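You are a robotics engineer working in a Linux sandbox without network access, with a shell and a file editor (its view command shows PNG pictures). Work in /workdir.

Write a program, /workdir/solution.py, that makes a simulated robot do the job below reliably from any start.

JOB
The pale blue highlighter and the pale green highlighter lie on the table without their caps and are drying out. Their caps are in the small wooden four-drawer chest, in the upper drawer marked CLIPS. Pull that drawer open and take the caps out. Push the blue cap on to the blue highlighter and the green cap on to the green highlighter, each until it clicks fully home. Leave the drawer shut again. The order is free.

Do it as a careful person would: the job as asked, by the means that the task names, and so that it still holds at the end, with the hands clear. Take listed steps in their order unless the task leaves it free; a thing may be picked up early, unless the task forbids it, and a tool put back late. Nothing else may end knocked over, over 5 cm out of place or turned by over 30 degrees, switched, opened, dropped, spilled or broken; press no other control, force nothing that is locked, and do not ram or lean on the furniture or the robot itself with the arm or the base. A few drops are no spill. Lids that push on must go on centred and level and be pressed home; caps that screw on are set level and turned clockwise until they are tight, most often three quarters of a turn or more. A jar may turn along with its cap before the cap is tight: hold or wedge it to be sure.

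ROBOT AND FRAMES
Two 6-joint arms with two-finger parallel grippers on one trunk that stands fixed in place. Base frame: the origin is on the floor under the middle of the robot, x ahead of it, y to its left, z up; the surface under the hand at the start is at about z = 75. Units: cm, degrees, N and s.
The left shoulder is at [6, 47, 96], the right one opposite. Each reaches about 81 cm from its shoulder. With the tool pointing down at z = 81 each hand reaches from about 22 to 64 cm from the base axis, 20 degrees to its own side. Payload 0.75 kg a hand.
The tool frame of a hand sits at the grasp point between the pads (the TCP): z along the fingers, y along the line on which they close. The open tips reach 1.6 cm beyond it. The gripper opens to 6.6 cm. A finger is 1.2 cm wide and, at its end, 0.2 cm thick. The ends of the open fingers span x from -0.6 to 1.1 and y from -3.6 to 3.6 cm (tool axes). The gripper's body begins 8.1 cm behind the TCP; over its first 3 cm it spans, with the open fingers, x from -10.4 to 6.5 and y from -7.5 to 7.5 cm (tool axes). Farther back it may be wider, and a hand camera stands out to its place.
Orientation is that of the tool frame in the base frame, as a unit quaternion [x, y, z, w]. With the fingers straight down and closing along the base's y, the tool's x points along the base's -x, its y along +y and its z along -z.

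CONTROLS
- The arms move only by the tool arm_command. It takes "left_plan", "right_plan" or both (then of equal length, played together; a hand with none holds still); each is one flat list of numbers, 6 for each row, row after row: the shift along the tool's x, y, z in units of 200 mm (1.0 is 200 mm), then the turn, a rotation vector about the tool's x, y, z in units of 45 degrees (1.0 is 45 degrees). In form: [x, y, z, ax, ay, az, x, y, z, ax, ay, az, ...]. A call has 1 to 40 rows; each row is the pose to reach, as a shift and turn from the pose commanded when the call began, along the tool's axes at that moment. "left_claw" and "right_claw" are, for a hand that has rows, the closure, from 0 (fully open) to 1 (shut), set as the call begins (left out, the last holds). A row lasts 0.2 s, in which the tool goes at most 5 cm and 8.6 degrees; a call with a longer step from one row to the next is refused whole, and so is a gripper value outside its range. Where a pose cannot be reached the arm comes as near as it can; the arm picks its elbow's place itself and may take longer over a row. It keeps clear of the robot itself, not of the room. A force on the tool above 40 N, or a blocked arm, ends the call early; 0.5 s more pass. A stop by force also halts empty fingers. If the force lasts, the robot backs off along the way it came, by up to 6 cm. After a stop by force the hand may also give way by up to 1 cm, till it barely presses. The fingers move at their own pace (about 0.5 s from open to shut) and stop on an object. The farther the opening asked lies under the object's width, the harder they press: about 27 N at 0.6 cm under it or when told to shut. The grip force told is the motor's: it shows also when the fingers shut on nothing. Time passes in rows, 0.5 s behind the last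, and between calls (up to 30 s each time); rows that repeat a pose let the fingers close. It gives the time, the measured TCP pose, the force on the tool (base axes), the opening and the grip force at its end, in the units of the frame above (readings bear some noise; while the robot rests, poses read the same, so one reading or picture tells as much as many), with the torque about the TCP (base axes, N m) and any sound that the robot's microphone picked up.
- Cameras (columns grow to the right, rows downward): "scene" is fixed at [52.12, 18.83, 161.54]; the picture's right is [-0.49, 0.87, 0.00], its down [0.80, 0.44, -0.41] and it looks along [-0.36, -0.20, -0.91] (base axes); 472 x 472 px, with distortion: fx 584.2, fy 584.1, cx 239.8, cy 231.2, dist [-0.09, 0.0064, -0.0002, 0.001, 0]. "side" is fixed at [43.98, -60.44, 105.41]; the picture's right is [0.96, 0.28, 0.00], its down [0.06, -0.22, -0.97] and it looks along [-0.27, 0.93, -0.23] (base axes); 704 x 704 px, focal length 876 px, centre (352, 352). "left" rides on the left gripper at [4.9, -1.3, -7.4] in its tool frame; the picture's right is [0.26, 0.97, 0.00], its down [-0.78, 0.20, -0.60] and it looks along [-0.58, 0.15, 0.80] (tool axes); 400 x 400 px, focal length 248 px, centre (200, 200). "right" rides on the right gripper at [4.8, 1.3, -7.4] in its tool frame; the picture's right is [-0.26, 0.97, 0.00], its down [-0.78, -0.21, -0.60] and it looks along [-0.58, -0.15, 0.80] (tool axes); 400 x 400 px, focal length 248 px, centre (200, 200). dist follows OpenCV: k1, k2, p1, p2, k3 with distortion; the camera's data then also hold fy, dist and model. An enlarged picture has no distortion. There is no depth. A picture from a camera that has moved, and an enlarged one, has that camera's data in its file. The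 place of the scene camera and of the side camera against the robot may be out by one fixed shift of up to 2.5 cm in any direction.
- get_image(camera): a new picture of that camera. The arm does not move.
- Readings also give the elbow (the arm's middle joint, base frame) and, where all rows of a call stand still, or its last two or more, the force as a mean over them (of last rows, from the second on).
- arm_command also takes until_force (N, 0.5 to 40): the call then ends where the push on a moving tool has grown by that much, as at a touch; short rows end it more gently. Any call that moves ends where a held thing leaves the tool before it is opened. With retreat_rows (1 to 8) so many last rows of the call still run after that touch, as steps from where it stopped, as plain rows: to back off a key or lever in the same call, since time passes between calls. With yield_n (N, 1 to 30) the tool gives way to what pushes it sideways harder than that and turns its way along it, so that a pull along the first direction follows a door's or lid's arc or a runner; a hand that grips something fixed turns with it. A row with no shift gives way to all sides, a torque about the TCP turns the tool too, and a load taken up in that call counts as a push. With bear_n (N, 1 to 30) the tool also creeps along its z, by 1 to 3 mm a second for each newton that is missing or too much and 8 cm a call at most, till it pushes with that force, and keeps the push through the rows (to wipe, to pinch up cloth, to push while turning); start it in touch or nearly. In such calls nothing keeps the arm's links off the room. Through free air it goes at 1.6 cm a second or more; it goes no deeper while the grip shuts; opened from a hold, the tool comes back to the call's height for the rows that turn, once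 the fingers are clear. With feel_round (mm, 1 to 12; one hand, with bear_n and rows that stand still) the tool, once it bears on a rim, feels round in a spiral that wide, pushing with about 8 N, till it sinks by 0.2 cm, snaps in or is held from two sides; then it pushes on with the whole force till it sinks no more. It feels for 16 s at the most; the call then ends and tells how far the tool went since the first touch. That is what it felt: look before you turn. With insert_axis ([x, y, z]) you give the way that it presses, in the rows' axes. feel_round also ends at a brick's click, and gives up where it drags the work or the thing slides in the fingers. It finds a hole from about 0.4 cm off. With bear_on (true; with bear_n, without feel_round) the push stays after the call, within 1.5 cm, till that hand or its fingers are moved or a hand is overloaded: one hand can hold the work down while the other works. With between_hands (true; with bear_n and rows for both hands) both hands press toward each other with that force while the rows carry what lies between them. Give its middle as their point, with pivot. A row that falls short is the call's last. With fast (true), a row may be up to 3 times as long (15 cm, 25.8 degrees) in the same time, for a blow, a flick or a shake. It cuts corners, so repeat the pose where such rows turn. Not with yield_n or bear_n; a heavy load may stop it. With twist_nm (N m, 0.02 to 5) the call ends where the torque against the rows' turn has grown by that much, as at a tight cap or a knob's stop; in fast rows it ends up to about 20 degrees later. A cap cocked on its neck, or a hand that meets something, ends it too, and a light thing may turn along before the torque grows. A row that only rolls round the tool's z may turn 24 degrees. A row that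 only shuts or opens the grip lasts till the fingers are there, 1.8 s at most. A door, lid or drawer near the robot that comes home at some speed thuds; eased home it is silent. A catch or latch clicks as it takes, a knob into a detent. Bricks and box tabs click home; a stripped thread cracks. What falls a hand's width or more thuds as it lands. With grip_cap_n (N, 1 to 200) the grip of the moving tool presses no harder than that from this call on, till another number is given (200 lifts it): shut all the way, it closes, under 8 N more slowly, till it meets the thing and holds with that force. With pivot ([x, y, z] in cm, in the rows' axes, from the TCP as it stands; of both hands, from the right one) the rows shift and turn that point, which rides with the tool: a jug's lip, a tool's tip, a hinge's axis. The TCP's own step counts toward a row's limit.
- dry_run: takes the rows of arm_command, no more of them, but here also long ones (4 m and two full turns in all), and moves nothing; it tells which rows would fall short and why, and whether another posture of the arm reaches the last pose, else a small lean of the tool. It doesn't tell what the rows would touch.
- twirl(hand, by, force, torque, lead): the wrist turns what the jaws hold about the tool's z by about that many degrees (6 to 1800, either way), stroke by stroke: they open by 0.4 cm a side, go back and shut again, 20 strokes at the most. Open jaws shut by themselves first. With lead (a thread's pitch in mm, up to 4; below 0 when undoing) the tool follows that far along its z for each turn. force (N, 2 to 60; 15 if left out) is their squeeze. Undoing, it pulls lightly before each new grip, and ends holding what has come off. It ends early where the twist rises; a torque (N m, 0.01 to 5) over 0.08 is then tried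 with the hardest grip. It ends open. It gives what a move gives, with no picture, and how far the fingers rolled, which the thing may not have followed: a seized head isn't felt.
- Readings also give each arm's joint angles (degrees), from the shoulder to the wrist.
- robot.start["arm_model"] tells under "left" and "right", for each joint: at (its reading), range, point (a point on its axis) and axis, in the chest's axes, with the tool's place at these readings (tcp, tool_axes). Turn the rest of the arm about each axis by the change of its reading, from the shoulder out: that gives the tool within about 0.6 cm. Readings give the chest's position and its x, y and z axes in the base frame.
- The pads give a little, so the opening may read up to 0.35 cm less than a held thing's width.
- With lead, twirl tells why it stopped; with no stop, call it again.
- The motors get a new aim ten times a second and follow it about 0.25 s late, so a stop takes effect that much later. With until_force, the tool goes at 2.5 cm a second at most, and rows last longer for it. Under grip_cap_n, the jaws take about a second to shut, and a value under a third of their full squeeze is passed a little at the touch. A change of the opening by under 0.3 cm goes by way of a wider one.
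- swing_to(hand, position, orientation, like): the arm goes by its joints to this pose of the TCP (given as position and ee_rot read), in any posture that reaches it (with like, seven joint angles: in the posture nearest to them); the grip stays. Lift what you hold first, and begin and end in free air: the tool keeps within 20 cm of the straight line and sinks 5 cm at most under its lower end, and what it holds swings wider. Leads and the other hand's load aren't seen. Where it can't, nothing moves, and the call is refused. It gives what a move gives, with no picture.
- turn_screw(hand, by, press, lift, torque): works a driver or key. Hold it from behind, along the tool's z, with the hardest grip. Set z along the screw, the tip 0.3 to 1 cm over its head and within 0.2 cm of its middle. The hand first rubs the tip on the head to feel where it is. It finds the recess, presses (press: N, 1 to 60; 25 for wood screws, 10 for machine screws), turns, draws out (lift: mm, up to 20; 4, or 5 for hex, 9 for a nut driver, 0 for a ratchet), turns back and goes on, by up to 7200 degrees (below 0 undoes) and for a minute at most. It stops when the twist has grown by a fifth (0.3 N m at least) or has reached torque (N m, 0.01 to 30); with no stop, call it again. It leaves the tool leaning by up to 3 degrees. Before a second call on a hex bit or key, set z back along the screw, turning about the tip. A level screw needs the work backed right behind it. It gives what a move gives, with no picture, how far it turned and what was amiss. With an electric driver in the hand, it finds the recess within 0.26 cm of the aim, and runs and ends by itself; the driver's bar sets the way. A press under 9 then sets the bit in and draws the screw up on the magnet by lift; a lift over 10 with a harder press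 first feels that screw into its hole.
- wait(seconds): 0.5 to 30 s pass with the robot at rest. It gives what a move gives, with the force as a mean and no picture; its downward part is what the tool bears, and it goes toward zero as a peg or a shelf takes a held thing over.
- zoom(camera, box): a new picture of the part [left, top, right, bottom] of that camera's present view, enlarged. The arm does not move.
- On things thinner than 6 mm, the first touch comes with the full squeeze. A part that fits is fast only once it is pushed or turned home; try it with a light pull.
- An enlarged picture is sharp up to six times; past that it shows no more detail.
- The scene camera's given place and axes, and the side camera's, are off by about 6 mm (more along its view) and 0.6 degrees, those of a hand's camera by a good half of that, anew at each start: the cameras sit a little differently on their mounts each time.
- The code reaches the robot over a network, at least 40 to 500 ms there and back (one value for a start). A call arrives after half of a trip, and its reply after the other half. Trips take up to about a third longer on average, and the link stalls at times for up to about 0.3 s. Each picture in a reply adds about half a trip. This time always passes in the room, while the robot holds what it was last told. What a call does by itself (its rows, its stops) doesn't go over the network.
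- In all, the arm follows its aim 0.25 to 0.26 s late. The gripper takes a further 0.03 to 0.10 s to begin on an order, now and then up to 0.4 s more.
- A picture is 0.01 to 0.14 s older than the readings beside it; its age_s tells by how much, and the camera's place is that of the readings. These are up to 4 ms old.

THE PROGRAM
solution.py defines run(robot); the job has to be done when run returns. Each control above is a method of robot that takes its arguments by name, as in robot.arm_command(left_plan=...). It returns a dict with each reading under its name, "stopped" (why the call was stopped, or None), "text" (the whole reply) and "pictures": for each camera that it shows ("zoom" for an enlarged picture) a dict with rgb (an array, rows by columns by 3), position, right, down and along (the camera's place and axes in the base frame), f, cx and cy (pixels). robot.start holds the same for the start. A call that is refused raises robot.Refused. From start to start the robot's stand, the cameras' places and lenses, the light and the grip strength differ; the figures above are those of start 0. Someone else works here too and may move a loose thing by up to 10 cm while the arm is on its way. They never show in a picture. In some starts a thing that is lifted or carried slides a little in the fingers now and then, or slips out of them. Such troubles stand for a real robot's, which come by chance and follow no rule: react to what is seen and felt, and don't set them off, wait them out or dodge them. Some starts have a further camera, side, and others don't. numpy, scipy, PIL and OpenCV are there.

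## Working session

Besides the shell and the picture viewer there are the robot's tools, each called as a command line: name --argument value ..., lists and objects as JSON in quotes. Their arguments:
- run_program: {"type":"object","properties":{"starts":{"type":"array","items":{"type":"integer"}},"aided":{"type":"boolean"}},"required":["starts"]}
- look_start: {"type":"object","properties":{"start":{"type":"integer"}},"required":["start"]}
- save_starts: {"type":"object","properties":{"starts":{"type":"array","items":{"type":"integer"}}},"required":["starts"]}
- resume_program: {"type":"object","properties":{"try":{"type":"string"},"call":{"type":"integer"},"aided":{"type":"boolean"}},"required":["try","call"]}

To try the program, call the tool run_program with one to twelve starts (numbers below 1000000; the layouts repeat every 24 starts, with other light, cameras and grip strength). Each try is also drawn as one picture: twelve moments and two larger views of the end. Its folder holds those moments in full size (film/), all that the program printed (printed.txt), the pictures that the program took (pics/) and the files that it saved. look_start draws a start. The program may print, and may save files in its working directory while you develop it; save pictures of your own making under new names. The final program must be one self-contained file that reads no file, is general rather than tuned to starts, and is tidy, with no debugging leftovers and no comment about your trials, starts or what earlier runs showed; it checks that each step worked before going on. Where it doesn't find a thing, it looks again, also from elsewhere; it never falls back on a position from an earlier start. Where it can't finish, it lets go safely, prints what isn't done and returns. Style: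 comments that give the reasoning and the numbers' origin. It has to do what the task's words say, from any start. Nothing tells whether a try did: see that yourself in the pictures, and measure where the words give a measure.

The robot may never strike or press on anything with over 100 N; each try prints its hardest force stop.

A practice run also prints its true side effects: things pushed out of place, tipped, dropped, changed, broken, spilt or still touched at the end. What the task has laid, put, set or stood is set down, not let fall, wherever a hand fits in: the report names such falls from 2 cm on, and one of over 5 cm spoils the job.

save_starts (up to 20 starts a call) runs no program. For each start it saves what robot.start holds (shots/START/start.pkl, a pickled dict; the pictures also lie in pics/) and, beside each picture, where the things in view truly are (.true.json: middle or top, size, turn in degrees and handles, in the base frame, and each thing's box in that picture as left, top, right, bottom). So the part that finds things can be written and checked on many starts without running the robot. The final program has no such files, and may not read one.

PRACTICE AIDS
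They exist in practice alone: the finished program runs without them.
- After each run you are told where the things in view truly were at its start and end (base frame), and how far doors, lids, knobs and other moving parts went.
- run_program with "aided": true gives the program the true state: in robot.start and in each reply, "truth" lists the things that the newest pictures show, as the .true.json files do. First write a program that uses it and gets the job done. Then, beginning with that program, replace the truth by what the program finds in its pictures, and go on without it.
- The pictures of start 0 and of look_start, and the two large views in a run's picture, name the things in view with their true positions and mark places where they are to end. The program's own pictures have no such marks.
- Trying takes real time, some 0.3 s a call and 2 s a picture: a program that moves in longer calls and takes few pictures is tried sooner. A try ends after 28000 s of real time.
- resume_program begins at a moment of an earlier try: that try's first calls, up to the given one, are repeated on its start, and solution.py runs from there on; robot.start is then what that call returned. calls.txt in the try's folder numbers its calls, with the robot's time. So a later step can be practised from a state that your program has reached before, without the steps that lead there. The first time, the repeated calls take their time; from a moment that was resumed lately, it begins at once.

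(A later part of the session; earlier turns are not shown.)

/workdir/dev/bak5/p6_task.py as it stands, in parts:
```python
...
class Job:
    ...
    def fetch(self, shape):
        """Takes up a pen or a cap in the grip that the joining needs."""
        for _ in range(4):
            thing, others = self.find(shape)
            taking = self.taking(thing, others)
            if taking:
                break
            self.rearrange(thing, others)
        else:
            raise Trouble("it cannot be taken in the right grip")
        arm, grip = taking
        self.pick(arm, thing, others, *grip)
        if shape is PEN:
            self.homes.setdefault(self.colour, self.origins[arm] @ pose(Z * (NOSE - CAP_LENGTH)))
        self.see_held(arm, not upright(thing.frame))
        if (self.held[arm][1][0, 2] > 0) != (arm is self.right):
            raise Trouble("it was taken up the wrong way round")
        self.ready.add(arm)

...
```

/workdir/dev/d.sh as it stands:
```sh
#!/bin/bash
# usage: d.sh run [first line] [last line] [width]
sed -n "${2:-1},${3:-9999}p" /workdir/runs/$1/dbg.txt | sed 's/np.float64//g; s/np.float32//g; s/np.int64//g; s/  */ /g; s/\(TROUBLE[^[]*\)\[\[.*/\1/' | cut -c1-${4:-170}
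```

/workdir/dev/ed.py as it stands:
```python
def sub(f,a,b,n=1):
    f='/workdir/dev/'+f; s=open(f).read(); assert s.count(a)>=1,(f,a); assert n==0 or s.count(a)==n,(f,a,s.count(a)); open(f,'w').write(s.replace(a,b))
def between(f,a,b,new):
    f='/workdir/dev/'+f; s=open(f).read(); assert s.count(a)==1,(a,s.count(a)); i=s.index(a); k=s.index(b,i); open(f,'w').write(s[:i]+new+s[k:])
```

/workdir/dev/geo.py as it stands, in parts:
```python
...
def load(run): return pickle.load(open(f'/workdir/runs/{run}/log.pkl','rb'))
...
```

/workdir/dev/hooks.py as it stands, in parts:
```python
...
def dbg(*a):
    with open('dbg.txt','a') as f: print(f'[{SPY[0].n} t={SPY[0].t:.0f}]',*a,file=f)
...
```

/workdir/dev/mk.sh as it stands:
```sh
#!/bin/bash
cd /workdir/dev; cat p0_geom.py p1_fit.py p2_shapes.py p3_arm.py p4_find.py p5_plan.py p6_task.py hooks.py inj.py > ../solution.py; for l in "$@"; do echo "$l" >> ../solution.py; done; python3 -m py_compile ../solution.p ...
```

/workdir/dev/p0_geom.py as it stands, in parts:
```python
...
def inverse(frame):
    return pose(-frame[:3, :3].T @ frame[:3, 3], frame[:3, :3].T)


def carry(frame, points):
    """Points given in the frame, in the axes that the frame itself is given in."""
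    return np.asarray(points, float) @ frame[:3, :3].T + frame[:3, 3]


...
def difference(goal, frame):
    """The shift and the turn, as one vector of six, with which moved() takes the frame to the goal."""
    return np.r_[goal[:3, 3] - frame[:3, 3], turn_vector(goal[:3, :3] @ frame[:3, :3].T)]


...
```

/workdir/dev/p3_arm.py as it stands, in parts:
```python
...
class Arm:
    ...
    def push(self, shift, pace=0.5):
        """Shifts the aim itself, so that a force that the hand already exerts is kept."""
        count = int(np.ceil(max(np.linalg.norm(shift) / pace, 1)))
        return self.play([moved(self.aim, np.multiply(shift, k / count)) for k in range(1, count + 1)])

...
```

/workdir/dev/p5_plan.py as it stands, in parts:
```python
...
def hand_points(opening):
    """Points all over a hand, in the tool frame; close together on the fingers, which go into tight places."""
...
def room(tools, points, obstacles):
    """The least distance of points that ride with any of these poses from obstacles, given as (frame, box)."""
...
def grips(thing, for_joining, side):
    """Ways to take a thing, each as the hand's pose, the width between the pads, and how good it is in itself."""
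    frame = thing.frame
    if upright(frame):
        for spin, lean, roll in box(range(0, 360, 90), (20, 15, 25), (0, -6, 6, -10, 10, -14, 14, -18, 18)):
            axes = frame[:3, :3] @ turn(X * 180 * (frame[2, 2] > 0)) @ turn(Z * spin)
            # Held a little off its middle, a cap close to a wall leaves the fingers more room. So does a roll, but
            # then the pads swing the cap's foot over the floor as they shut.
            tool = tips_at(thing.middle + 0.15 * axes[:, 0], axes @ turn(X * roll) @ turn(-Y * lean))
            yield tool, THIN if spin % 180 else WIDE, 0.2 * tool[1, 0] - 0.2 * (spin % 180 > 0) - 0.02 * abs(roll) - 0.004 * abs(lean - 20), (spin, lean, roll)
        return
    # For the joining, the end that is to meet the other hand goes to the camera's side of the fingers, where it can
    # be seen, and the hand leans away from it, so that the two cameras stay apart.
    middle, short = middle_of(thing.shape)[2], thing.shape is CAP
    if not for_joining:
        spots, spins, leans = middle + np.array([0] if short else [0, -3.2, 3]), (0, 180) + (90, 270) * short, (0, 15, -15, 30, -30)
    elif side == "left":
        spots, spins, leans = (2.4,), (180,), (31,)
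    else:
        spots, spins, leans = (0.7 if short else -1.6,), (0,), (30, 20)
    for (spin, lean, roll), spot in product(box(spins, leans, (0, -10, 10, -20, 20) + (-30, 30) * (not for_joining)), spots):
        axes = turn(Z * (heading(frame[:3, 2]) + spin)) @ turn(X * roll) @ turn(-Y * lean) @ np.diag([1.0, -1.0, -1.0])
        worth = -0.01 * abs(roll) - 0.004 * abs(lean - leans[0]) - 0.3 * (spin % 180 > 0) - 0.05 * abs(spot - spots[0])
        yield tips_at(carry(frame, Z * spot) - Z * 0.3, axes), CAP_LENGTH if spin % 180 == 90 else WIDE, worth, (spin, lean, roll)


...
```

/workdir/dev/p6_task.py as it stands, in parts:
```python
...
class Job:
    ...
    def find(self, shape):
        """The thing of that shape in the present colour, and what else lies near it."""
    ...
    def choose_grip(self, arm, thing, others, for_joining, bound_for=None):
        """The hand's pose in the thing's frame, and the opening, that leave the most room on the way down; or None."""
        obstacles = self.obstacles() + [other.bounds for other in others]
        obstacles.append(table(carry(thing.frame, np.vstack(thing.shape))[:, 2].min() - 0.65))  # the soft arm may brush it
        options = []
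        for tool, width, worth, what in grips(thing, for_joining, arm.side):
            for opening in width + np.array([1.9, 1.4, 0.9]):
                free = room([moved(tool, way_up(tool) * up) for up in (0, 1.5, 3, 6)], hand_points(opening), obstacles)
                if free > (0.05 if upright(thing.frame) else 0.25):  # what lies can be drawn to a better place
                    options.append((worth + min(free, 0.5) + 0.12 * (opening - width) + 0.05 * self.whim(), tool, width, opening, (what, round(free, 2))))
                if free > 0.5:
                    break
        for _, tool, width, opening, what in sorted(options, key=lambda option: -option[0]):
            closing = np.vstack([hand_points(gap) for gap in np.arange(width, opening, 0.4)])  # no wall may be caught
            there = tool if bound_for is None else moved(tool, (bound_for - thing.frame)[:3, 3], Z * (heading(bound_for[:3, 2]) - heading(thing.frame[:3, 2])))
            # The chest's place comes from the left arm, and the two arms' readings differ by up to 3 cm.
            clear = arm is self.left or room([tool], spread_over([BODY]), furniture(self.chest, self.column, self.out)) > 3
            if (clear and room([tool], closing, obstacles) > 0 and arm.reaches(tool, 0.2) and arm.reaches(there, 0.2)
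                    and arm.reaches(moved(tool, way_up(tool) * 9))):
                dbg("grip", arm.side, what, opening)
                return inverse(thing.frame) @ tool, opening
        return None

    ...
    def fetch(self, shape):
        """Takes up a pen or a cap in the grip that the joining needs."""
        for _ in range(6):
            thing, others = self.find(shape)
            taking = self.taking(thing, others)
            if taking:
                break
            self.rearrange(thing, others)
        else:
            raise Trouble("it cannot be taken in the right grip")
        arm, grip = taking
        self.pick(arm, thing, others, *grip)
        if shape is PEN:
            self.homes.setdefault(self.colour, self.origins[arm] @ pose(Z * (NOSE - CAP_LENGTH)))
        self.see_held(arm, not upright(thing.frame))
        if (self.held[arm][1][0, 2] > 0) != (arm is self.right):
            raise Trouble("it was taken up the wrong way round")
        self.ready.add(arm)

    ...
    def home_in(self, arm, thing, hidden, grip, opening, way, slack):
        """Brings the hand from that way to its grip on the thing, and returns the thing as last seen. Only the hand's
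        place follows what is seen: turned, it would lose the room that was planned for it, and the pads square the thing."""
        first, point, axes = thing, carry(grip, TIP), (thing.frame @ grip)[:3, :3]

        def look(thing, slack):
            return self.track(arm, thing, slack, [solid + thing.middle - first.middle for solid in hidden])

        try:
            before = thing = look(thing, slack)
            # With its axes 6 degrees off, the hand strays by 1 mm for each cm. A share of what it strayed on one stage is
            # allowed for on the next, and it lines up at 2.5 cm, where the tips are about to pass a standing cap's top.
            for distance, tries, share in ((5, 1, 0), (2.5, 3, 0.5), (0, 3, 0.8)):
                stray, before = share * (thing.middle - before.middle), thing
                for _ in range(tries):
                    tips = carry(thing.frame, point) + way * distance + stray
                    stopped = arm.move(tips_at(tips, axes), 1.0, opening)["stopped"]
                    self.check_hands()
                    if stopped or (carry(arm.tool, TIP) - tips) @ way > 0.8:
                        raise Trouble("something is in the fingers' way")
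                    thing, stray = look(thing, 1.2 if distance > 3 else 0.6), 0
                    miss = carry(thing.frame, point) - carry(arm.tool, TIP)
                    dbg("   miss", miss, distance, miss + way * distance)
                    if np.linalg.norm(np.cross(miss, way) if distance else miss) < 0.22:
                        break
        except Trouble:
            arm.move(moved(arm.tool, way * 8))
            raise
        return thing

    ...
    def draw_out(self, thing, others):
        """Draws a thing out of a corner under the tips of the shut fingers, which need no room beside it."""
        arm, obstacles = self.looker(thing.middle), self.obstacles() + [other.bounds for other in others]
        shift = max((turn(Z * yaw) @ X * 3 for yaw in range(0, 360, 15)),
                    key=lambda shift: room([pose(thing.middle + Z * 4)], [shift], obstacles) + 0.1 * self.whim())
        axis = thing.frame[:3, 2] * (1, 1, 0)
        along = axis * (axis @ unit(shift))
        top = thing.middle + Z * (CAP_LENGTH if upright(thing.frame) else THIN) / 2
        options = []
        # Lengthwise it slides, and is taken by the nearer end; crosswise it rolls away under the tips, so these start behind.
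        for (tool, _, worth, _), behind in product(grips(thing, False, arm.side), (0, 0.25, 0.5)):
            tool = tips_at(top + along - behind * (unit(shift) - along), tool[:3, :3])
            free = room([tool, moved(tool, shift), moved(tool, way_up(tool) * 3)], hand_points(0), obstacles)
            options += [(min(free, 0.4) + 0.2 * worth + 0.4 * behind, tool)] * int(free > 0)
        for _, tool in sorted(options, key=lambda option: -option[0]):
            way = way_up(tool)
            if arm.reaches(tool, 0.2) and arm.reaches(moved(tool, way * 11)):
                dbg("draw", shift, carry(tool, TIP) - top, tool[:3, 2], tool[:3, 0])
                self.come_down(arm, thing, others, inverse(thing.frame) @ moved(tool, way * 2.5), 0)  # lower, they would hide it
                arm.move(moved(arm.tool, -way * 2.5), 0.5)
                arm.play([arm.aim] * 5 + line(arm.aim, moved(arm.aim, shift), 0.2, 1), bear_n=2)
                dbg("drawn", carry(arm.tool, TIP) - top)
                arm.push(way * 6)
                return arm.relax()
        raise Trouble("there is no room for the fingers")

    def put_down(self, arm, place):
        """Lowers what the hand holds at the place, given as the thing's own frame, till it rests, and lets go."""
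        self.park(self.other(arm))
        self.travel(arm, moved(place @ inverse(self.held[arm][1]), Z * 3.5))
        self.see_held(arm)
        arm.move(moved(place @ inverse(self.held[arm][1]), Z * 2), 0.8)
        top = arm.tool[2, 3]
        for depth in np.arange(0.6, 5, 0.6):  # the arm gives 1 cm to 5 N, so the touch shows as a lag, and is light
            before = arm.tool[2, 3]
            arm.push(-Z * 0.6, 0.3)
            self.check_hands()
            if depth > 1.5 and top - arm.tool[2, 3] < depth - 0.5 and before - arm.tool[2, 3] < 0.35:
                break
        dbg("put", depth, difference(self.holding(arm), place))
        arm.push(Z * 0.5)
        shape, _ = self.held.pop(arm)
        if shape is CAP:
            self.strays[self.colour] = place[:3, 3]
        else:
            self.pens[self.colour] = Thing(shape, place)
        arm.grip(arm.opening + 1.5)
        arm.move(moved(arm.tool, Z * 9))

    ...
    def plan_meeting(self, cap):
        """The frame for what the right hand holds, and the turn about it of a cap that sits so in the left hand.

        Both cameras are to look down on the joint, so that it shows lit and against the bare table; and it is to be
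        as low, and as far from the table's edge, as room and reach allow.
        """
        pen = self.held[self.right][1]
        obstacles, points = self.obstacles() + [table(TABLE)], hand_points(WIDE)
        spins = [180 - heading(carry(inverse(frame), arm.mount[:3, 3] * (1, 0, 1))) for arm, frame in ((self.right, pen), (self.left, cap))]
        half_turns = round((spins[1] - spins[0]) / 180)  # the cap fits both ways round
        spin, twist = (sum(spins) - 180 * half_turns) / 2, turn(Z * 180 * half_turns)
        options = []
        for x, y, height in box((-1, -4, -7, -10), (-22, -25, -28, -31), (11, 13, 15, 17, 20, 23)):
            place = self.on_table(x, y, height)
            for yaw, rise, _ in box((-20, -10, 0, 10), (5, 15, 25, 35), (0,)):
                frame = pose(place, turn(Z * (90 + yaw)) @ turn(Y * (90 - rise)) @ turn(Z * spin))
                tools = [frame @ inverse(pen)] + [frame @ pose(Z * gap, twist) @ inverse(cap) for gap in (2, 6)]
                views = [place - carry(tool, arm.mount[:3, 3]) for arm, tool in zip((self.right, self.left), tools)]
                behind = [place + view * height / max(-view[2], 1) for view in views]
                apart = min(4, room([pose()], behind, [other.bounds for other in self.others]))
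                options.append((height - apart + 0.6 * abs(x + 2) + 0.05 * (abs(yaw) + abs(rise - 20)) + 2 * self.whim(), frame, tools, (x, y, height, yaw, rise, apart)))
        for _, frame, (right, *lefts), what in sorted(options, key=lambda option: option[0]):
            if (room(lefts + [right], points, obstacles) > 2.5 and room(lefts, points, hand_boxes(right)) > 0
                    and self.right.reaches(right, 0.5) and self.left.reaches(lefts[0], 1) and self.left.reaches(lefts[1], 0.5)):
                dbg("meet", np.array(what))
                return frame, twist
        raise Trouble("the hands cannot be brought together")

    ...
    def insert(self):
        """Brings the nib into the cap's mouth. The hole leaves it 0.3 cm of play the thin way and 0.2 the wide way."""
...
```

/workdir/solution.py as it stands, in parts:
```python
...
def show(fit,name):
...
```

```bash
cd /workdir/dev; ./d.sh 035_start129 1 300 170 | grep -v "travel\|table\|chest\|track\|joint" | head -90
```

```text
[6 t=276] cap [ 8.8 -4.47 8.8 ] [ 0.99 -0.12 -0.09] 0.48 -0.22
[7 t=276] examine [ 0.03 -0.01 -0.17] [ 0.99 -0.07 -0.09] 82 [0.61 0.55 0.98 0.55 0.52 0.54 0.64 0.53]
[7 t=276] draw [-1.5 2.6 0. ] [-0.55 0.04 0. ] [ 0.24 -0.35 -0.91] [0.97 0.02 0.24]
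[13 t=290] miss [ 1.42 0.04 -4.23] 5 [0.64 0.02 0.71]
[16 t=293] miss [ 0.5 -0.16 -2.29] 2.5 [ 0.11 -0.17 0.18]
[19 t=296] miss [0.15 0.11 0.21] 0 [0.15 0.11 0.21]
[22 t=298] miss [0.01 0.19 0.23] 0 [0.01 0.19 0.23]
[25 t=300] miss [0.05 0.03 0.22] 0 [0.05 0.03 0.22]
[27 t=308] drawn [ 0.18 2.77 -0.26]
[34 t=318] cap [ 8.67 -3.42 8.8 ] [ 0.99 0.1 -0.09] 0.87 -0.16
[35 t=318] examine [ 0.12 -0.15 -0.33] [ 0.99 0.09 -0.1 ] 124 [0.9 0.52 0.62 0.69 0.66 0.55 0.49 0.47]
[35 t=318] draw [-1.5 2.6 0. ] [-0.37 -0.49 0. ] [ 0.19 -0.24 -0.95] [ 0.05 -0.97 0.25]
[41 t=335] miss [ 0.78 -0.86 -4.16] 5 [0.74 0. 0.77]
[44 t=338] miss [ 0.31 -0.7 -2.04] 2.5 [ 0.29 -0.27 0.42]
[47 t=340] miss [-0.28 -0.32 -2.76] 2.5 [-0.3 0.11 -0.3 ]
[50 t=343] miss [ 0.32 -0.36 -2.38] 2.5 [0.3 0.07 0.08]
[53 t=345] miss [ 0.11 -0.13 0.04] 0 [ 0.11 -0.13 0.04]
[55 t=352] drawn [-0.31 2.01 -0.07]
[62 t=366] cap [ 8.26 -3.04 8.8 ] [-1. 0.01 0.09] 0.55 -0.18
[63 t=366] examine [ 0.01 -0.09 -0.07] [ 0.99 -0.05 -0.09] 83 [0.59 0.58 0.68 0.54 0.71 0.55 0.92 0.55]
[63 t=366] draw [-1.5 2.6 0. ] [-0.56 -0.39 0. ] [ 0.25 -0.18 -0.95] [ 0.97 -0. 0.25]
[69 t=380] miss [ 1.4 0.11 -4.73] 5 [0.54 0.12 0.19]
[72 t=383] miss [ 0.55 -0.1 -2.14] 2.5 [ 0.12 -0.1 0.32]
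[75 t=386] miss [0.04 0.08 0.26] 0 [0.04 0.08 0.26]
[78 t=388] miss [-0.02 -0.1 0.31] 0 [-0.02 -0.1 0.31]
[81 t=391] miss [-0.01 -0.05 0.05] 0 [-0.01 -0.05 0.05]
[83 t=398] drawn [-0.42 2.16 0.19]
[90 t=408] cap [ 7.94 -1.11 8.79] [ 1. -0.04 -0.09] 0.86 -0.18
[91 t=408] examine [ 0.14 -0.15 -0.5 ] [ 1. -0.04 -0.09] 124 [0.83 0.54 0.56 0.69 0.66 0.6 0.52 0.57]
[91 t=408] grip left (((0.0), (15.0), (-10.0)), (0.47)) 3.4
[91 t=408] grip right (((0.0), (30.0), (0.0)), (0.89)) 3.4
[91 t=408] station left [ -8.56 -18.02 0.62] [ 0.04 1. -0.09] True 14
[97 t=439] miss [ 1.52 -0.21 -4.17] 5 [ 0.66 -0.22 0.76]
[100 t=442] miss [ 0.4 -0.04 -2.45] 2.5 [-0.03 -0.04 0.02]
[103 t=445] miss [ 0.19 0. -0.32] 0 [ 0.19 0. -0.32]
[106 t=447] miss [ 0.19 0.01 -0.33] 0 [ 0.19 0.01 -0.33]
[109 t=450] miss [ 0.19 0.03 -0.32] 0 [ 0.19 0.03 -0.32]
[110 t=452] shut 1.35
[117 t=465] held left [ 0.18 0. -0.13 -1.15 2.22 -0.53] [0.93 0.94] [157]
[122 t=471] put 2.4 [-0.18 -0.01 0.1 0.66 0.31 -0.27]
[125 t=476] TROUBLE it cannot be taken in the right grip 
[135 t=492] held right [ 0.1 0.01 -0.15 0.53 3.53 -0.35] [0.86 0.84] [244]
[140 t=500] put 2.4 [ 0.18 0.21 0.16 0.19 -0.55 -0.31]
[150 t=513] examine [-0.03 -0.03 -0.2 ] [ 0.15 0.99 -0.01] 5 [0.82 0.76 0.68 0.64 0.76 0.62 0.6 0.71]
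[150 t=513] grip right (((0.0), (30.0), (0.0)), (0.74)) 3.4
[153 t=520] realign [(array([-0.28, -0.21, -0.12]), (1.0), (37), (0.02)), (array([ 4.88, -2.67, -0.93]), (0.91), (33), (0.23)), (array([-0.28, -0.25, -0.01]), (1.0), (37)
[157 t=524] miss [ 0.33 1.71 -4.53] 5 [0.08 0.08 0.19]
[160 t=527] miss [ 0.06 0.76 -2.37] 2.5 [-0.07 -0.05 -0.01]
[163 t=530] miss [-0.04 0.12 -0.11] 0 [-0.04 0.12 -0.11]
[164 t=532] shut 1.35
[167 t=534] held right [ 0.08 -0. 0.08 2.33 -0.03 0.01] [0.84 0.78 0.52 0.53 0.65 0.69 0.53 0.56 0.65] [174]
[167 t=534] meet [ -7. -22. 13. 10. 35. 3.09]
[171 t=553] held right [-0. -0.02 0. -1.75 -0.59 0.43] [0.84 0.84] [167]
[172 t=553] greet [0.71 0.51 0.7 2.82 4.38 3.25] [0.83] [351]
[176 t=561] miss [ 0.79 -3.88 -3.28] 5 [ 0.19 -0. -0.19]
[179 t=564] miss [ 0.06 -1.86 -1.75] 2.5 [-0.24 0.08 -0.2 ]
[182 t=566] miss [ 0.24 -1.74 -1.58] 2.5 [-0.07 0.2 -0.04]
[185 t=569] miss [0.05 0.03 0.11] 0 [0.05 0.03 0.11]
[186 t=571] shut 1.35
[191 t=579] grip right (((0.0), (30.0), (0.0)), (0.73)) 3.4
[194 t=585] realign [(array([-0.05, 0.09, -0.09]), (1.0), (83), (0.07)), (array([-0.05, 0.09, -0.09]), (1.0), (83), (0.07)), (array([-0.05, 0.09, -0.09]), (1.0), (83), (0
[198 t=590] miss [-0.02 1.6 -4.86] 5 [-0.12 -0.05 -0.14]
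[201 t=593] miss [ 0.04 0.79 -2.34] 2.5 [-0.01 -0.03 0.02]
[204 t=595] miss [ 0.07 -0.01 -0.08] 0 [ 0.07 -0.01 -0.08]
[205 t=597] shut 1.38
[208 t=600] held right [ 0.07 0. -0.1 1.02 -1.61 -0.73] [0.86 0.82 0.41 0.46 0.4 ] [246]
[208 t=600] meet [ -7. -31. 13. 0. 35. 4.]
[212 t=616] held left [ 0.06 0.01 0.01 -0.21 0.07 0.06] [0.88 0.88] [152]
[213 t=616] held right [-0.02 0.01 -0. -0.27 1.24 0.75] [0.92 0.92] [260]
[214 t=616] greet [ 0.4 0.23 0.59 -3.25 4.83 2.18] [0.86] [463]
[281 t=689] SOUND heard snap
[282 t=690] force 12
[294 t=710] held right [ 0.01 0.03 -0.19 1.54 -3.21 0.31] [0.85 0.87] [360]
[299 t=719] put 2.4 [-0.11 -0.03 0.2 0.23 -0.11 -0.38]
[305 t=727] laid [0.31 0.11 0.19] 2.2305400536302415
```

```bash
cd /workdir/dev; python3 - <<'E'
import sys; sys.path.insert(0,'/workdir/dev')
from ed import *
sub('p6_task.py','''        for _ in range(4):
            thing, others = self.find(shape)''','''        for _ in range(6):
            thing, others = self.find(shape)''')
E
cat > t63.py <<'E'
import pickle,glob,re,numpy as np
np.set_printoptions(precision=0,suppress=True,linewidth=200)
for d in sorted(glob.glob('/workdir/runs/03[23]_*')):
    st,log=pickle.load(open(d+'/log.pkl','rb')); txt=open(d+'/dbg.txt').read()
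    F={s:np.array([np.linalg.norm(r[s+'_contact_force']) if s+'_contact_force' in r else 0 for k,a,r in log]) for s in('left','right')}
    out=[]
    for m in re.finditer(r'\[(\d+) t=\d+\] slid \[ *(-?[\d.]+)',txt):
        n=int(m.group(1)); out.append((round(float(m.group(2))),F['left'][n-4:n+2]))
    print(d[-12:],[(int(F[s].max()),int(F[s].argmax())+1) for s in F],out[:4])
E
python3 t63.py
```

```text
032_start112 [(25, 232), (23, 150)] [(-11, array([13., 15., 18., 18., 14., 10.])), (11, array([ 0.,  7., 22., 23., 14., 10.]))]
032_start122 [(25, 239), (27, 261)] [(-11, array([ 0., 19., 20., 19.,  4., 10.])), (11, array([ 0., 11., 20., 25.,  1., 15.]))]
032_start124 [(27, 142), (25, 279)] [(-11, array([ 3.,  6., 20., 19., 14., 10.])), (11, array([ 0.,  7., 12., 26., 15.,  9.]))]
032_start125 [(24, 143), (32, 284)] [(-11, array([ 6.,  6., 20., 17., 13., 11.])), (11, array([10., 13., 20., 24., 13., 16.]))]
032_start126 [(35, 232), (20, 241)] [(-11, array([ 7.,  5.,  9.,  9.,  9., 10.])), (11, array([ 0.,  4., 13., 20., 14., 10.]))]
032_start127 [(32, 216), (26, 240)] [(-11, array([ 0., 18., 21., 20.,  2.,  9.])), (11, array([17., 18., 20., 27., 14., 18.]))]
032_start128 [(26, 322), (28, 184)] [(-11, array([19., 13., 16., 15., 15., 10.])), (10, array([ 0.,  8., 16., 26., 16., 10.]))]
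032_start129 [(24, 129), (26, 452)] [(-11, array([14., 11.,  9.,  8.,  9.,  9.])), (11, array([13.,  7., 10., 20., 12.,  9.])), (-11, array([ 0., 12.,  8., 12.,  7., 10.])), (11, array([13., 11.,  9., 20., 11.,  8.]))]
032_start130 [(27, 265), (30, 286)] [(-11, array([ 0., 11., 14., 14.,  9., 10.])), (-1, array([10., 13., 14., 14., 11., 10.])), (11, array([ 0.,  7., 13., 22., 13.,  9.]))]
032_start131 [(29, 252), (23, 167)] [(-11, array([13., 16.,  8., 11., 10.,  7.])), (11, array([16., 14., 12., 21., 14.,  9.]))]
032_start132 [(25, 261), (24, 314)] [(-11, array([ 0., 10., 18., 19.,  1.,  9.])), (-1, array([ 0., 11., 19., 13.,  2., 10.])), (11, array([11., 13., 17., 23.,  4., 16.]))]
032_start133 [(31, 148), (23, 274)] [(-11, array([ 6.,  6., 14., 21.,  5., 10.])), (11, array([ 0., 11., 17., 24.,  2.,  9.]))]
033_start129 [(23, 59), (23, 143)] [(11, array([13.,  6., 10., 19., 13.,  9.])), (-11, array([ 0., 11.,  8.,  8.,  8., 10.])), (11, array([ 9.,  2., 10., 20.,  4.,  4.]))]
```

```bash
cd /workdir/dev; ./d.sh 032_start126 1 999 150 | tail -9; grep -n "dbg(\|show(\|truth(\|true_joint\|what" p[0-6]*.py | grep -v '"""\|#' | cut -c1-150; awk 'length>130' p[0-6]*.py | grep -v "dbg(" | wc -l;  awk 'length>150' p[0-6]*.py | grep -v "dbg(" | wc -l; python3 -m pyflakes --version; python3 -m pycodestyle --version; python3 -m black --version
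```

```text
[262 t=430] laid [ 0.67 -0.02 0.29] 0.9636648614872867
[262 t=430] travel left 3.0 [(5.7)]
[265 t=440] chest [32.85 17.7 74.52 -0.31 0.82 2.21] 11.05 0.8
[268 t=445] chest [33. 17.7 74.56 -0.31 0.54 2.5 ] 11.03 1.0
[271 t=447] chest [33.13 17.63 74.64 -0.41 0.46 2.46] 11.03 1.0
[274 t=450] chest [33.15 17.63 74.63 -0.38 0.46 2.73] 11.03 1.0
[277 t=461] SOUND heard thud
[277 t=461] slid [10.96 0.06 0.02 -0.56 0.6 -0.62] 1.43
[281 t=465] chest [32.98 17.13 74.63 -0.84 0.93 2. ] 0.04 0.96
p4_find.py:74:    show(fit, "chest")
p6_task.py:85:        dbg("   travel", arm.side, round(needed, 1), [round(way[1], 1) for way in ways])
p6_task.py:123:        dbg("chest", difference(fit.frames[-1], pose()), round(fit.out, 2), round(fit.overall, 2))
p6_task.py:160:                dbg("CLIPS", np.array(likeness))
p6_task.py:197:        dbg("slid", difference(left.tool, begin), left.opening)
p6_task.py:227:        for cap in caps: show(cap.fit, "cap"); dbg("cap", carry(inverse(self.drawer), cap.middle), cap.frame[:3, 2], round(cap.share, 2
p6_task.py:247:        for pen in self.others: show(pen.fit, "pen"); dbg("table", arm.side, len(pen.shape), pen.shape is CAP, pen.middle, pen.frame[:3
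p6_task.py:272:        show(best.fit, "examine"); dbg("examine", best.middle - cap.middle, best.frame[:3, 2], round(heading((inverse(self.chest) @ bes
p6_task.py:307:        for tool, width, worth, what in grips(thing, for_joining, arm.side):
p6_task.py:311:                    options.append((worth + min(free, 0.5) + 0.12 * (opening - width) + 0.05 * self.whim(), tool, width, opening, (what
p6_task.py:314:        for _, tool, width, opening, what in sorted(options, key=lambda option: -option[0]):
p6_task.py:321:                dbg("grip", arm.side, what, opening)
p6_task.py:389:        dbg("station", helper.side, carry(inverse(self.chest), place.middle), place.frame[:3, 2], bool(move), len(moves))
p6_task.py:399:        show(thing.fit, "track"); dbg("track", thing.middle, round(thing.share, 2), thing.seen, round(thing.tint, 2))
p6_task.py:412:        dbg("realign", [(found.middle - thing.middle, round(found.share, 2), found.seen, round(found.tint - thing.tint, 2)) for found i
p6_task.py:440:                    dbg("   miss", miss, distance, miss + way * distance)
p6_task.py:450:        dbg("shut", arm.opening)
p6_task.py:496:                dbg("draw", shift, carry(tool, TIP) - top, tool[:3, 2], tool[:3, 0])
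p6_task.py:500:                dbg("drawn", carry(arm.tool, TIP) - top)
p6_task.py:518:        dbg("put", depth, difference(self.holding(arm), place))
p6_task.py:555:        show(fit, "held"); dbg("held", arm.side, difference(inverse(arm.tool) @ fit.frames[0], frame), np.array([entry[2].overall for e
p6_task.py:584:        for _, frame, (right, *lefts), what in sorted(options, key=lambda option: option[0]):
p6_task.py:587:                dbg("meet", np.array(what))
p6_task.py:632:        show(fit, "greet"); dbg("greet", difference(fit.frames[0], frame), fit.share, fit.seen)
p6_task.py:634:            raise Trouble("the left camera does not find what the right hand holds")
p6_task.py:694:            show(fit, "joint"); dbg("TROUBLE slid?", fit.share)
p6_task.py:699:            show(fit, "joint"); dbg("TROUBLE lost", fit.share)
p6_task.py:705:        show(fit, "joint"); dbg("joint", difference(joint, pose(axes=self.twist)), fit.share, fit.seen, "s", difference(self.bridge @ p
p6_task.py:758:        dbg("force", force)
p6_task.py:814:            dbg("laid", pen.middle - carry(home, middle_of(CAPPED)), angle(pen.frame[:3, 2], home[:3, 2]))
p6_task.py:856:                dbg("TROUBLE", trouble, [t["centre"] + [t["yaw"], t["tilt"]] for t in truth("highlighter") + truth("highlighter cap")])
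p6_task.py:868:            undone.append("no place was found to set down what is held")
39
6
python3.13: No module named pyflakes
python3.13: No module named pycodestyle
python3.13: No module named black
```

```bash
cd /workdir/dev; cat > /tmp/e.py <<'E'
import sys; sys.path.insert(0,'/workdir/dev')
from ed import *
sub('p6_task.py','''        dbg("slid", difference(left.tool, begin), left.opening)
''','''        dbg("slid", difference(left.tool, begin), left.opening)
        if not goal:
            left.push(way * 0.3)  # or the opening fingers would scrape along the front
''')
sub('p6_task.py','for tool, width, worth, what in grips(','for tool, width, worth in grips(')
sub('p6_task.py','tool, width, opening, (what, round(free, 2))))','tool, width, opening))')
sub('p6_task.py','for _, tool, width, opening, what in sorted','for _, tool, width, opening in sorted')
sub('p6_task.py','dbg("grip", arm.side, what, opening)','dbg("grip", arm.side, tool[:3, 0], tool[:3, 2], opening, round(room([tool], hand_points(opening), obstacles), 2))')
sub('p6_task.py','(tool, _, worth, _), behind','(tool, _, worth), behind')
sub('p6_task.py',', frame, tools, (x, y, height, yaw, rise, apart)))',', frame, tools))')
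sub('p6_task.py','(right, *lefts), what in sorted','(right, *lefts) in sorted')
sub('p6_task.py','dbg("meet", np.array(what))','dbg("meet", carry(inverse(self.chest), frame[:3, 3]), frame[:3, 2])')
sub('p5_plan.py',', (spin, lean, roll)\n','\n',2)
sub('p6_task.py','''                for _ in range(tries):
                    tips =''','''                for _ in range(tries):
                    tips =''')
sub('p6_task.py','''        for depth in np.arange(0.6, 5, 0.6):''','''        for depth in np.arange(0.6, 5, 0.6):''')
E
python3 /tmp/e.py; cat > fin.sh <<'E'
#!/bin/bash
# the final, self-contained build
cd /workdir/dev; cat head.py p0_geom.py p1_fit.py p2_shapes.py p3_arm.py p4_find.py p5_plan.py p6_task.py | grep -v "dbg(\|show(" | python3 -c "
import re,sys
s=sys.stdin.read()
s=re.sub(r'\n+(# -{64} )',r'\n\n\n\1',s)
sys.stdout.write(s)" > ${1:-../solution.py}; python3 -m py_compile ${1:-../solution.py} && wc -l ${1:-../solution.py}
E
chmod +x fin.sh; touch head.py; ./fin.sh /tmp/f.py; for f in p[0-6]*.py; do awk -v f=$f 'length>125 && !/dbg\(/ {print f":"NR": "$0}' $f; done
```

```text
1830 /tmp/f.py
p1_fit.py:138:         return np.clip(sample(self.image, pixels - across, 0) - sample(self.image, pixels + across, 0), 0, 20 * self.contrast)
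p1_fit.py:144:         evidence = self.evidence(pixels, normals, 0.8 * step * self.picture.f / np.linalg.norm((frame - self.picture.frame)[:3, 3]))
p1_fit.py:175:             self.maps[size] = np.array([cv2.GaussianBlur(cv2.dilate(((part / whole) ** 8 * whole ** 2 / (whole ** 2 + 0.025 ** 2)).astype(np.float32),
p1_fit.py:176:                                                                     np.ones((size // 2 * 2 + 1,) * 2)), (0, 0), size / 2) for part in parts])
p1_fit.py:178:         return self.maps[size][np.round(np.arctan2(normals[:, 1], normals[:, 0]) * 12 / np.pi).astype(int) % 12, row, column] - 0.15
p3_arm.py:95:             if (spares > min(spares[0] - 0.02, 0)).all() and np.abs(difference(goal, self.kinematics(states[-1][0])[0])).max() < 0.5:
p3_arm.py:160:         reply = self.play([row for a, b in zip([self.aim] + aims, aims + aims[-1:]) for row in line(a, b, 4.5, 8)[1:]], opening)
p3_arm.py:184:         """Sets the aim anew, to one that moves no joint. Rows count from the aim, so this clears any error in our record of it."""
p4_find.py:16:     places = picture.frame[:3, 3] * (1, 1, 0) + box(np.arange(6, 40, 1.0), np.arange(-22, 22, 0.8), TABLE + np.arange(-4, 4.1))
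p4_find.py:46:         moving = [Sight(picture.without([carry(chest, TOP), carry(drawer, FRONT)]), RIMS, brightness, 0.01)] if out > 1 else []
p4_find.py:73:     fit.out, fit.overall = out, min(fit.overall, fit.share[:len(moving)] @ fit.seen[:len(moving)] / max(fit.seen[:len(moving)].sum(), 1))
p4_find.py:104:         letters.append(cv2.resize(cell[top:top + height, left - margin:left + width + margin], (20, 30), interpolation=cv2.INTER_AREA))
p4_find.py:107:                                  cv2.GaussianBlur(cv2.resize(written, (width, height), interpolation=cv2.INTER_AREA), (0, 0), 1.5),
p4_find.py:165:         rays = np.c_[(pixels - picture.centre) / picture.f, np.ones(len(pixels))] @ (ground[:3, :3].T @ picture.frame[:3, :3]).T
p4_find.py:205:     things = search(picture, mask, pose(Z * TABLE), 0.7, [(PEN, LYING), (CAPPED, LYING), (CAP, LYING), (CAP, STANDING)], brightness)
p4_find.py:216:     caps = [cap for level in (0.28, 0.2, 0.12) for cap in search(picture, image > level, floor, 0.08, [(CAP, STANDING), (CAP, LYING)], coolness)]
p4_find.py:218:     caps = [cap for cap in caps if (cap.share > 0.7 or not upright(cap.frame)) and abs(carry(inverse(floor), cap.middle)[1]) < 5]
p4_find.py:221:     return [cap for k, cap in enumerate(caps) if all(np.linalg.norm(pixels[k] - better) > 1.3 * scale for better in pixels[:k])]
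p5_plan.py:33:     return [(tool, part) for part in (BODY, CAMERA, WRIST, box((-2.2, 2.2), (-3.5, 3.5), (-8.1, -2.5)), box((-1, 1.5), (-2, 2), (-2.5, 1.6)))]
p5_plan.py:41:             + [(drawer, part) for part in (FRONT, box((-2, 0), (-0.75, 0.75), (9.7, 11.3)), box((0, 12), (-5.5, 5.5), (7.4, 7.6)),
p5_plan.py:76:             yield tool, THIN if spin % 180 else WIDE, 0.2 * tool[1, 0] - 0.2 * (spin % 180 > 0) - 0.02 * abs(roll) - 0.004 * abs(lean - 20)
p5_plan.py:82:         spots, spins, leans = middle + np.array([0] if short else [0, -3.2, 3]), (0, 180) + (90, 270) * short, (0, 15, -15, 30, -30)
p6_task.py:75:             stops = [arm.tool] + [moved(end, Z * (height - end[2, 3])) if end[2, 3] < height else end for end in (arm.tool, goal)] + [goal]
p6_task.py:80:                 swing = room(legs[1], points, self.obstacles()) if np.linalg.norm(difference(goal, arm.tool)[3:]) > 40 else np.inf
p6_task.py:121:         _, chest = min(self.views, key=lambda view: np.linalg.norm(difference(view[0], tool) / (1, 1, 1, 5, 5, 5)) // 3, default=(None, self.chest))
p6_task.py:215:         things = sorted((thing for thing in things if np.isfinite(thing.tint)), key=lambda thing: -thing.seen * thing.share ** 4)[:2]
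p6_task.py:273:         best = max(tried, key=lambda thing: thing.share - 0.03 * np.linalg.norm(thing.middle - cap.middle) + 0.02 * thing.frame[1, 2])
p6_task.py:275:         return Thing(CAP, moved(best.frame, cap.middle - best.middle), cap.tint) if best.share > (0.55 if cap.high else 0.7) else None
p6_task.py:280:         places = [self.on_table(x, y) for x, y in ((-0.5, -23), (-8, -17), (-8, -30), (6, -26), (-3, -40), (-3, -54), (-9, -6), (-9, 6), (-9, 18))]
p6_task.py:281:         last = self.strays.get(self.colour) if shape is CAP else carry(self.homes[self.colour], Z * -3) if shape is CAPPED else None
p6_task.py:291:             fitting = [thing for thing in things if thing.shape is shape and (thing.high or thing.share > (0.85 if shape is CAP else 0.8))]
p6_task.py:313:                     options.append((worth + min(free, 0.5) + 0.12 * (opening - width) + 0.05 * self.whim(), tool, width, opening))
p6_task.py:318:             there = tool if bound_for is None else moved(tool, (bound_for - thing.frame)[:3, 3], Z * (heading(bound_for[:3, 2]) - heading(thing.frame[:3, 2])))
p6_task.py:384:             moves += [(helper, grip, place) for place in islice(self.free_places(helper, thing, grip[0]), 150)] if grip else []
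p6_task.py:397:         picture = arm.look(carry(thing.frame, np.vstack(thing.shape))[:, None] + box(*[(-slack - 0.5, slack + 0.5)] * 3)).without(hidden)
p6_task.py:412:             guess = sight.sweep(swung(near, range(-9, 10, 3)), toward(sight.picture, near.middle), (1.2, 1.2, 2), (0.12, 0.12, 0.5))[0]
p6_task.py:415:         tried = [found for found in tried if found.share > 0.75 and abs(found.tint - thing.tint) < 0.15]  # the colours are 0.25 apart
p6_task.py:470:         return self.home_in(arm, thing, [carry(other.frame, other.shape[0]) for other in others], grip, opening, way, 2 if thing.high else 1.2)
p6_task.py:490:         # Lengthwise it slides, and is taken by the nearer end; crosswise it rolls away under the tips, so these start behind.
p6_task.py:499:                 self.come_down(arm, thing, others, inverse(thing.frame) @ moved(tool, way * 2.5), 0)  # lower, they would hide it
p6_task.py:553:             guesses.append((0.03 if start is frame else 0.06, start, sight.sweep(pivoted, arm.tool[:3, :3], (1.3, 0.08, 1.3), (0.08, 0.08, 0.08))[0]))
p6_task.py:554:         fits = [(doubt, start, Fit([sight], lambda x, guess=guess: [nudged(guess, x)], [0.3, 0.1, 0.3, 2, 5, 2], (6, 4, 3, 3)))
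p6_task.py:573:         spins = [180 - heading(carry(inverse(frame), arm.mount[:3, 3] * (1, 0, 1))) for arm, frame in ((self.right, pen), (self.left, cap))]
p6_task.py:585:                 options.append((height - apart + 0.6 * abs(x + 2) + 0.05 * (abs(yaw) + abs(rise - 20)) + 2 * self.whim(), frame, tools))
p6_task.py:588:                     and self.right.reaches(right, 0.5) and self.left.reaches(lefts[0], 1) and self.left.reaches(lefts[1], 0.5)):
p6_task.py:643:         self.take_hold(self.left, self.home_in(self.left, cap, self.fingers_of(self.right, self.bridge), grip, 3.4, way, 1.5), 3.4, way)
p6_task.py:667:         for arm, other, pen_here, cap_here, across in ((right, left, pen, inverse(bridge) @ cap, inverse(bridge)), (left, right, bridge @ pen, cap, bridge)):
p6_task.py:668:             picture = arm.look(np.vstack([carry(pen_here, box((-1.5, 1.5), (-1.5, 1.5), (-4,))), carry(cap_here, box((-1, 1), (-1, 1), (CAP_LENGTH + 0.5,)))]))
p6_task.py:678:             scores = np.array([sights[1].scores(inverse(one) @ cap, -shifts @ one[:3, :3], step) + sights[2].scores(one @ pen, shifts, step)
p6_task.py:684:                 new_pen, new_cap, new_bridge = nudged(pen, x[:6]), nudged(cap, x[6:12]), start @ nudged(pen, x[12:]) @ inverse(pen)
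p6_task.py:687:             return Fit(sights, place, [0.1, 0.05, 0.1, 1, 1, 1] * 2 + [0.3] * 3 + [min(4 * slack ** 1.5, 3)] * 3, (7, 5, 4, 3, 3))
p6_task.py:712:         return moved(self.bridge @ self.holding(self.right) @ pose(Z * gap, self.twist), shift) @ inverse(self.held[self.left][1])
p6_task.py:746:             plans = [[moved(aim, *np.split(strain * force, 2)) for force in np.linspace(start, end, 7)[1:]] for aim, strain in zip(aims, strains)]
p6_task.py:794:         self.calibrate(self.right, [pose((x, y, 101), hand_axes(0, lean)) for x, y, lean in ((38, -20, 12), (42, -28, 30), (34, -12, 45))])
p6_task.py:795:         self.calibrate(self.left, [pose((x, y, 105), hand_axes(0, lean)) for x, y, lean in ((24, 16, 28), (30, 24, 40), (26, 6, 15))])
```

```bash
cd /workdir/dev; wc -l head.py p[0-6]*.py; cat fin.sh; cat mk.sh; cat p0_geom.py
```

```text
     0 head.py
    77 p0_geom.py
   276 p1_fit.py
    57 p2_shapes.py
   242 p3_arm.py
   221 p4_find.py
   105 p5_plan.py
   878 p6_task.py
  1856 total
#!/bin/bash
# the final, self-contained build
cd /workdir/dev; cat head.py p0_geom.py p1_fit.py p2_shapes.py p3_arm.py p4_find.py p5_plan.py p6_task.py | grep -v "dbg(\|show(" | python3 -c "
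import re,sys
s=sys.stdin.read()
s=re.sub(r'\n+(# -{64} )',r'\n\n\n\1',s)
sys.stdout.write(s)" > ${1:-../solution.py}; python3 -m py_compile ${1:-../solution.py} && wc -l ${1:-../solution.py}
#!/bin/bash
cd /workdir/dev; cat p0_geom.py p1_fit.py p2_shapes.py p3_arm.py p4_find.py p5_plan.py p6_task.py hooks.py inj.py > ../solution.py; for l in "$@"; do echo "$l" >> ../solution.py; done; python3 -m py_compile ../solution.py && wc -l ../solution.py
import copy
from contextlib import suppress
from functools import partial
from itertools import islice, product

import cv2
import numpy as np
from scipy.ndimage import gaussian_filter1d, map_coordinates
from scipy.spatial import ConvexHull
from scipy.spatial.transform import Rotation

X, Y, Z = np.eye(3)


# ---------------------------------------------------------------- poses (4 x 4 matrices; cm, degrees)

def turn(vector):
    return Rotation.from_rotvec(vector, degrees=True).as_matrix()


def turn_vector(matrix):
    return Rotation.from_matrix(matrix).as_rotvec(degrees=True)


def unit(vector):
    return np.asarray(vector, float) / np.linalg.norm(vector)


def angle(a, b):
    return np.degrees(np.arccos(np.clip(unit(a) @ unit(b), -1, 1)))


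def pose(position=(0, 0, 0), axes=np.eye(3)):
    result = np.eye(4)
    result[:3, :3], result[:3, 3] = axes, position
    return result


def inverse(frame):
    return pose(-frame[:3, :3].T @ frame[:3, 3], frame[:3, :3].T)


def carry(frame, points):
    """Points given in the frame, in the axes that the frame itself is given in."""
    return np.asarray(points, float) @ frame[:3, :3].T + frame[:3, 3]


def moved(frame, shift, rotation=(0, 0, 0)):
    """The frame shifted, and turned about its own origin, both along the outer axes."""
    return pose(frame[:3, 3] + shift, turn(rotation) @ frame[:3, :3])


def nudged(frame, step):
    """The frame shifted by step[:3] and turned by step[3:6] along its own axes."""
    return frame @ pose(step[:3], turn(step[3:6]))


def difference(goal, frame):
    """The shift and the turn, as one vector of six, with which moved() takes the frame to the goal."""
    return np.r_[goal[:3, 3] - frame[:3, 3], turn_vector(goal[:3, :3] @ frame[:3, :3].T)]


def line(start, goal, pace, swing):
    """Poses on the straight way from start to goal, so many cm and degrees apart at most."""
    shift, rotation = np.split(difference(goal, start), 2)
    count = int(np.ceil(max(np.linalg.norm(shift) / pace, np.linalg.norm(rotation) / swing, 1)))
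    return [moved(start, shift * share, rotation * share) for share in np.linspace(0, 1, count + 1)]


def heading(vector):
    return np.degrees(np.arctan2(vector[1], vector[0]))


def hand_axes(yaw, lean):
    """Fingers down and closing along y, then leant with the tips forward, then turned about the vertical."""
    return turn(Z * yaw) @ turn(-Y * lean) @ np.diag([-1.0, 1.0, -1.0])
```

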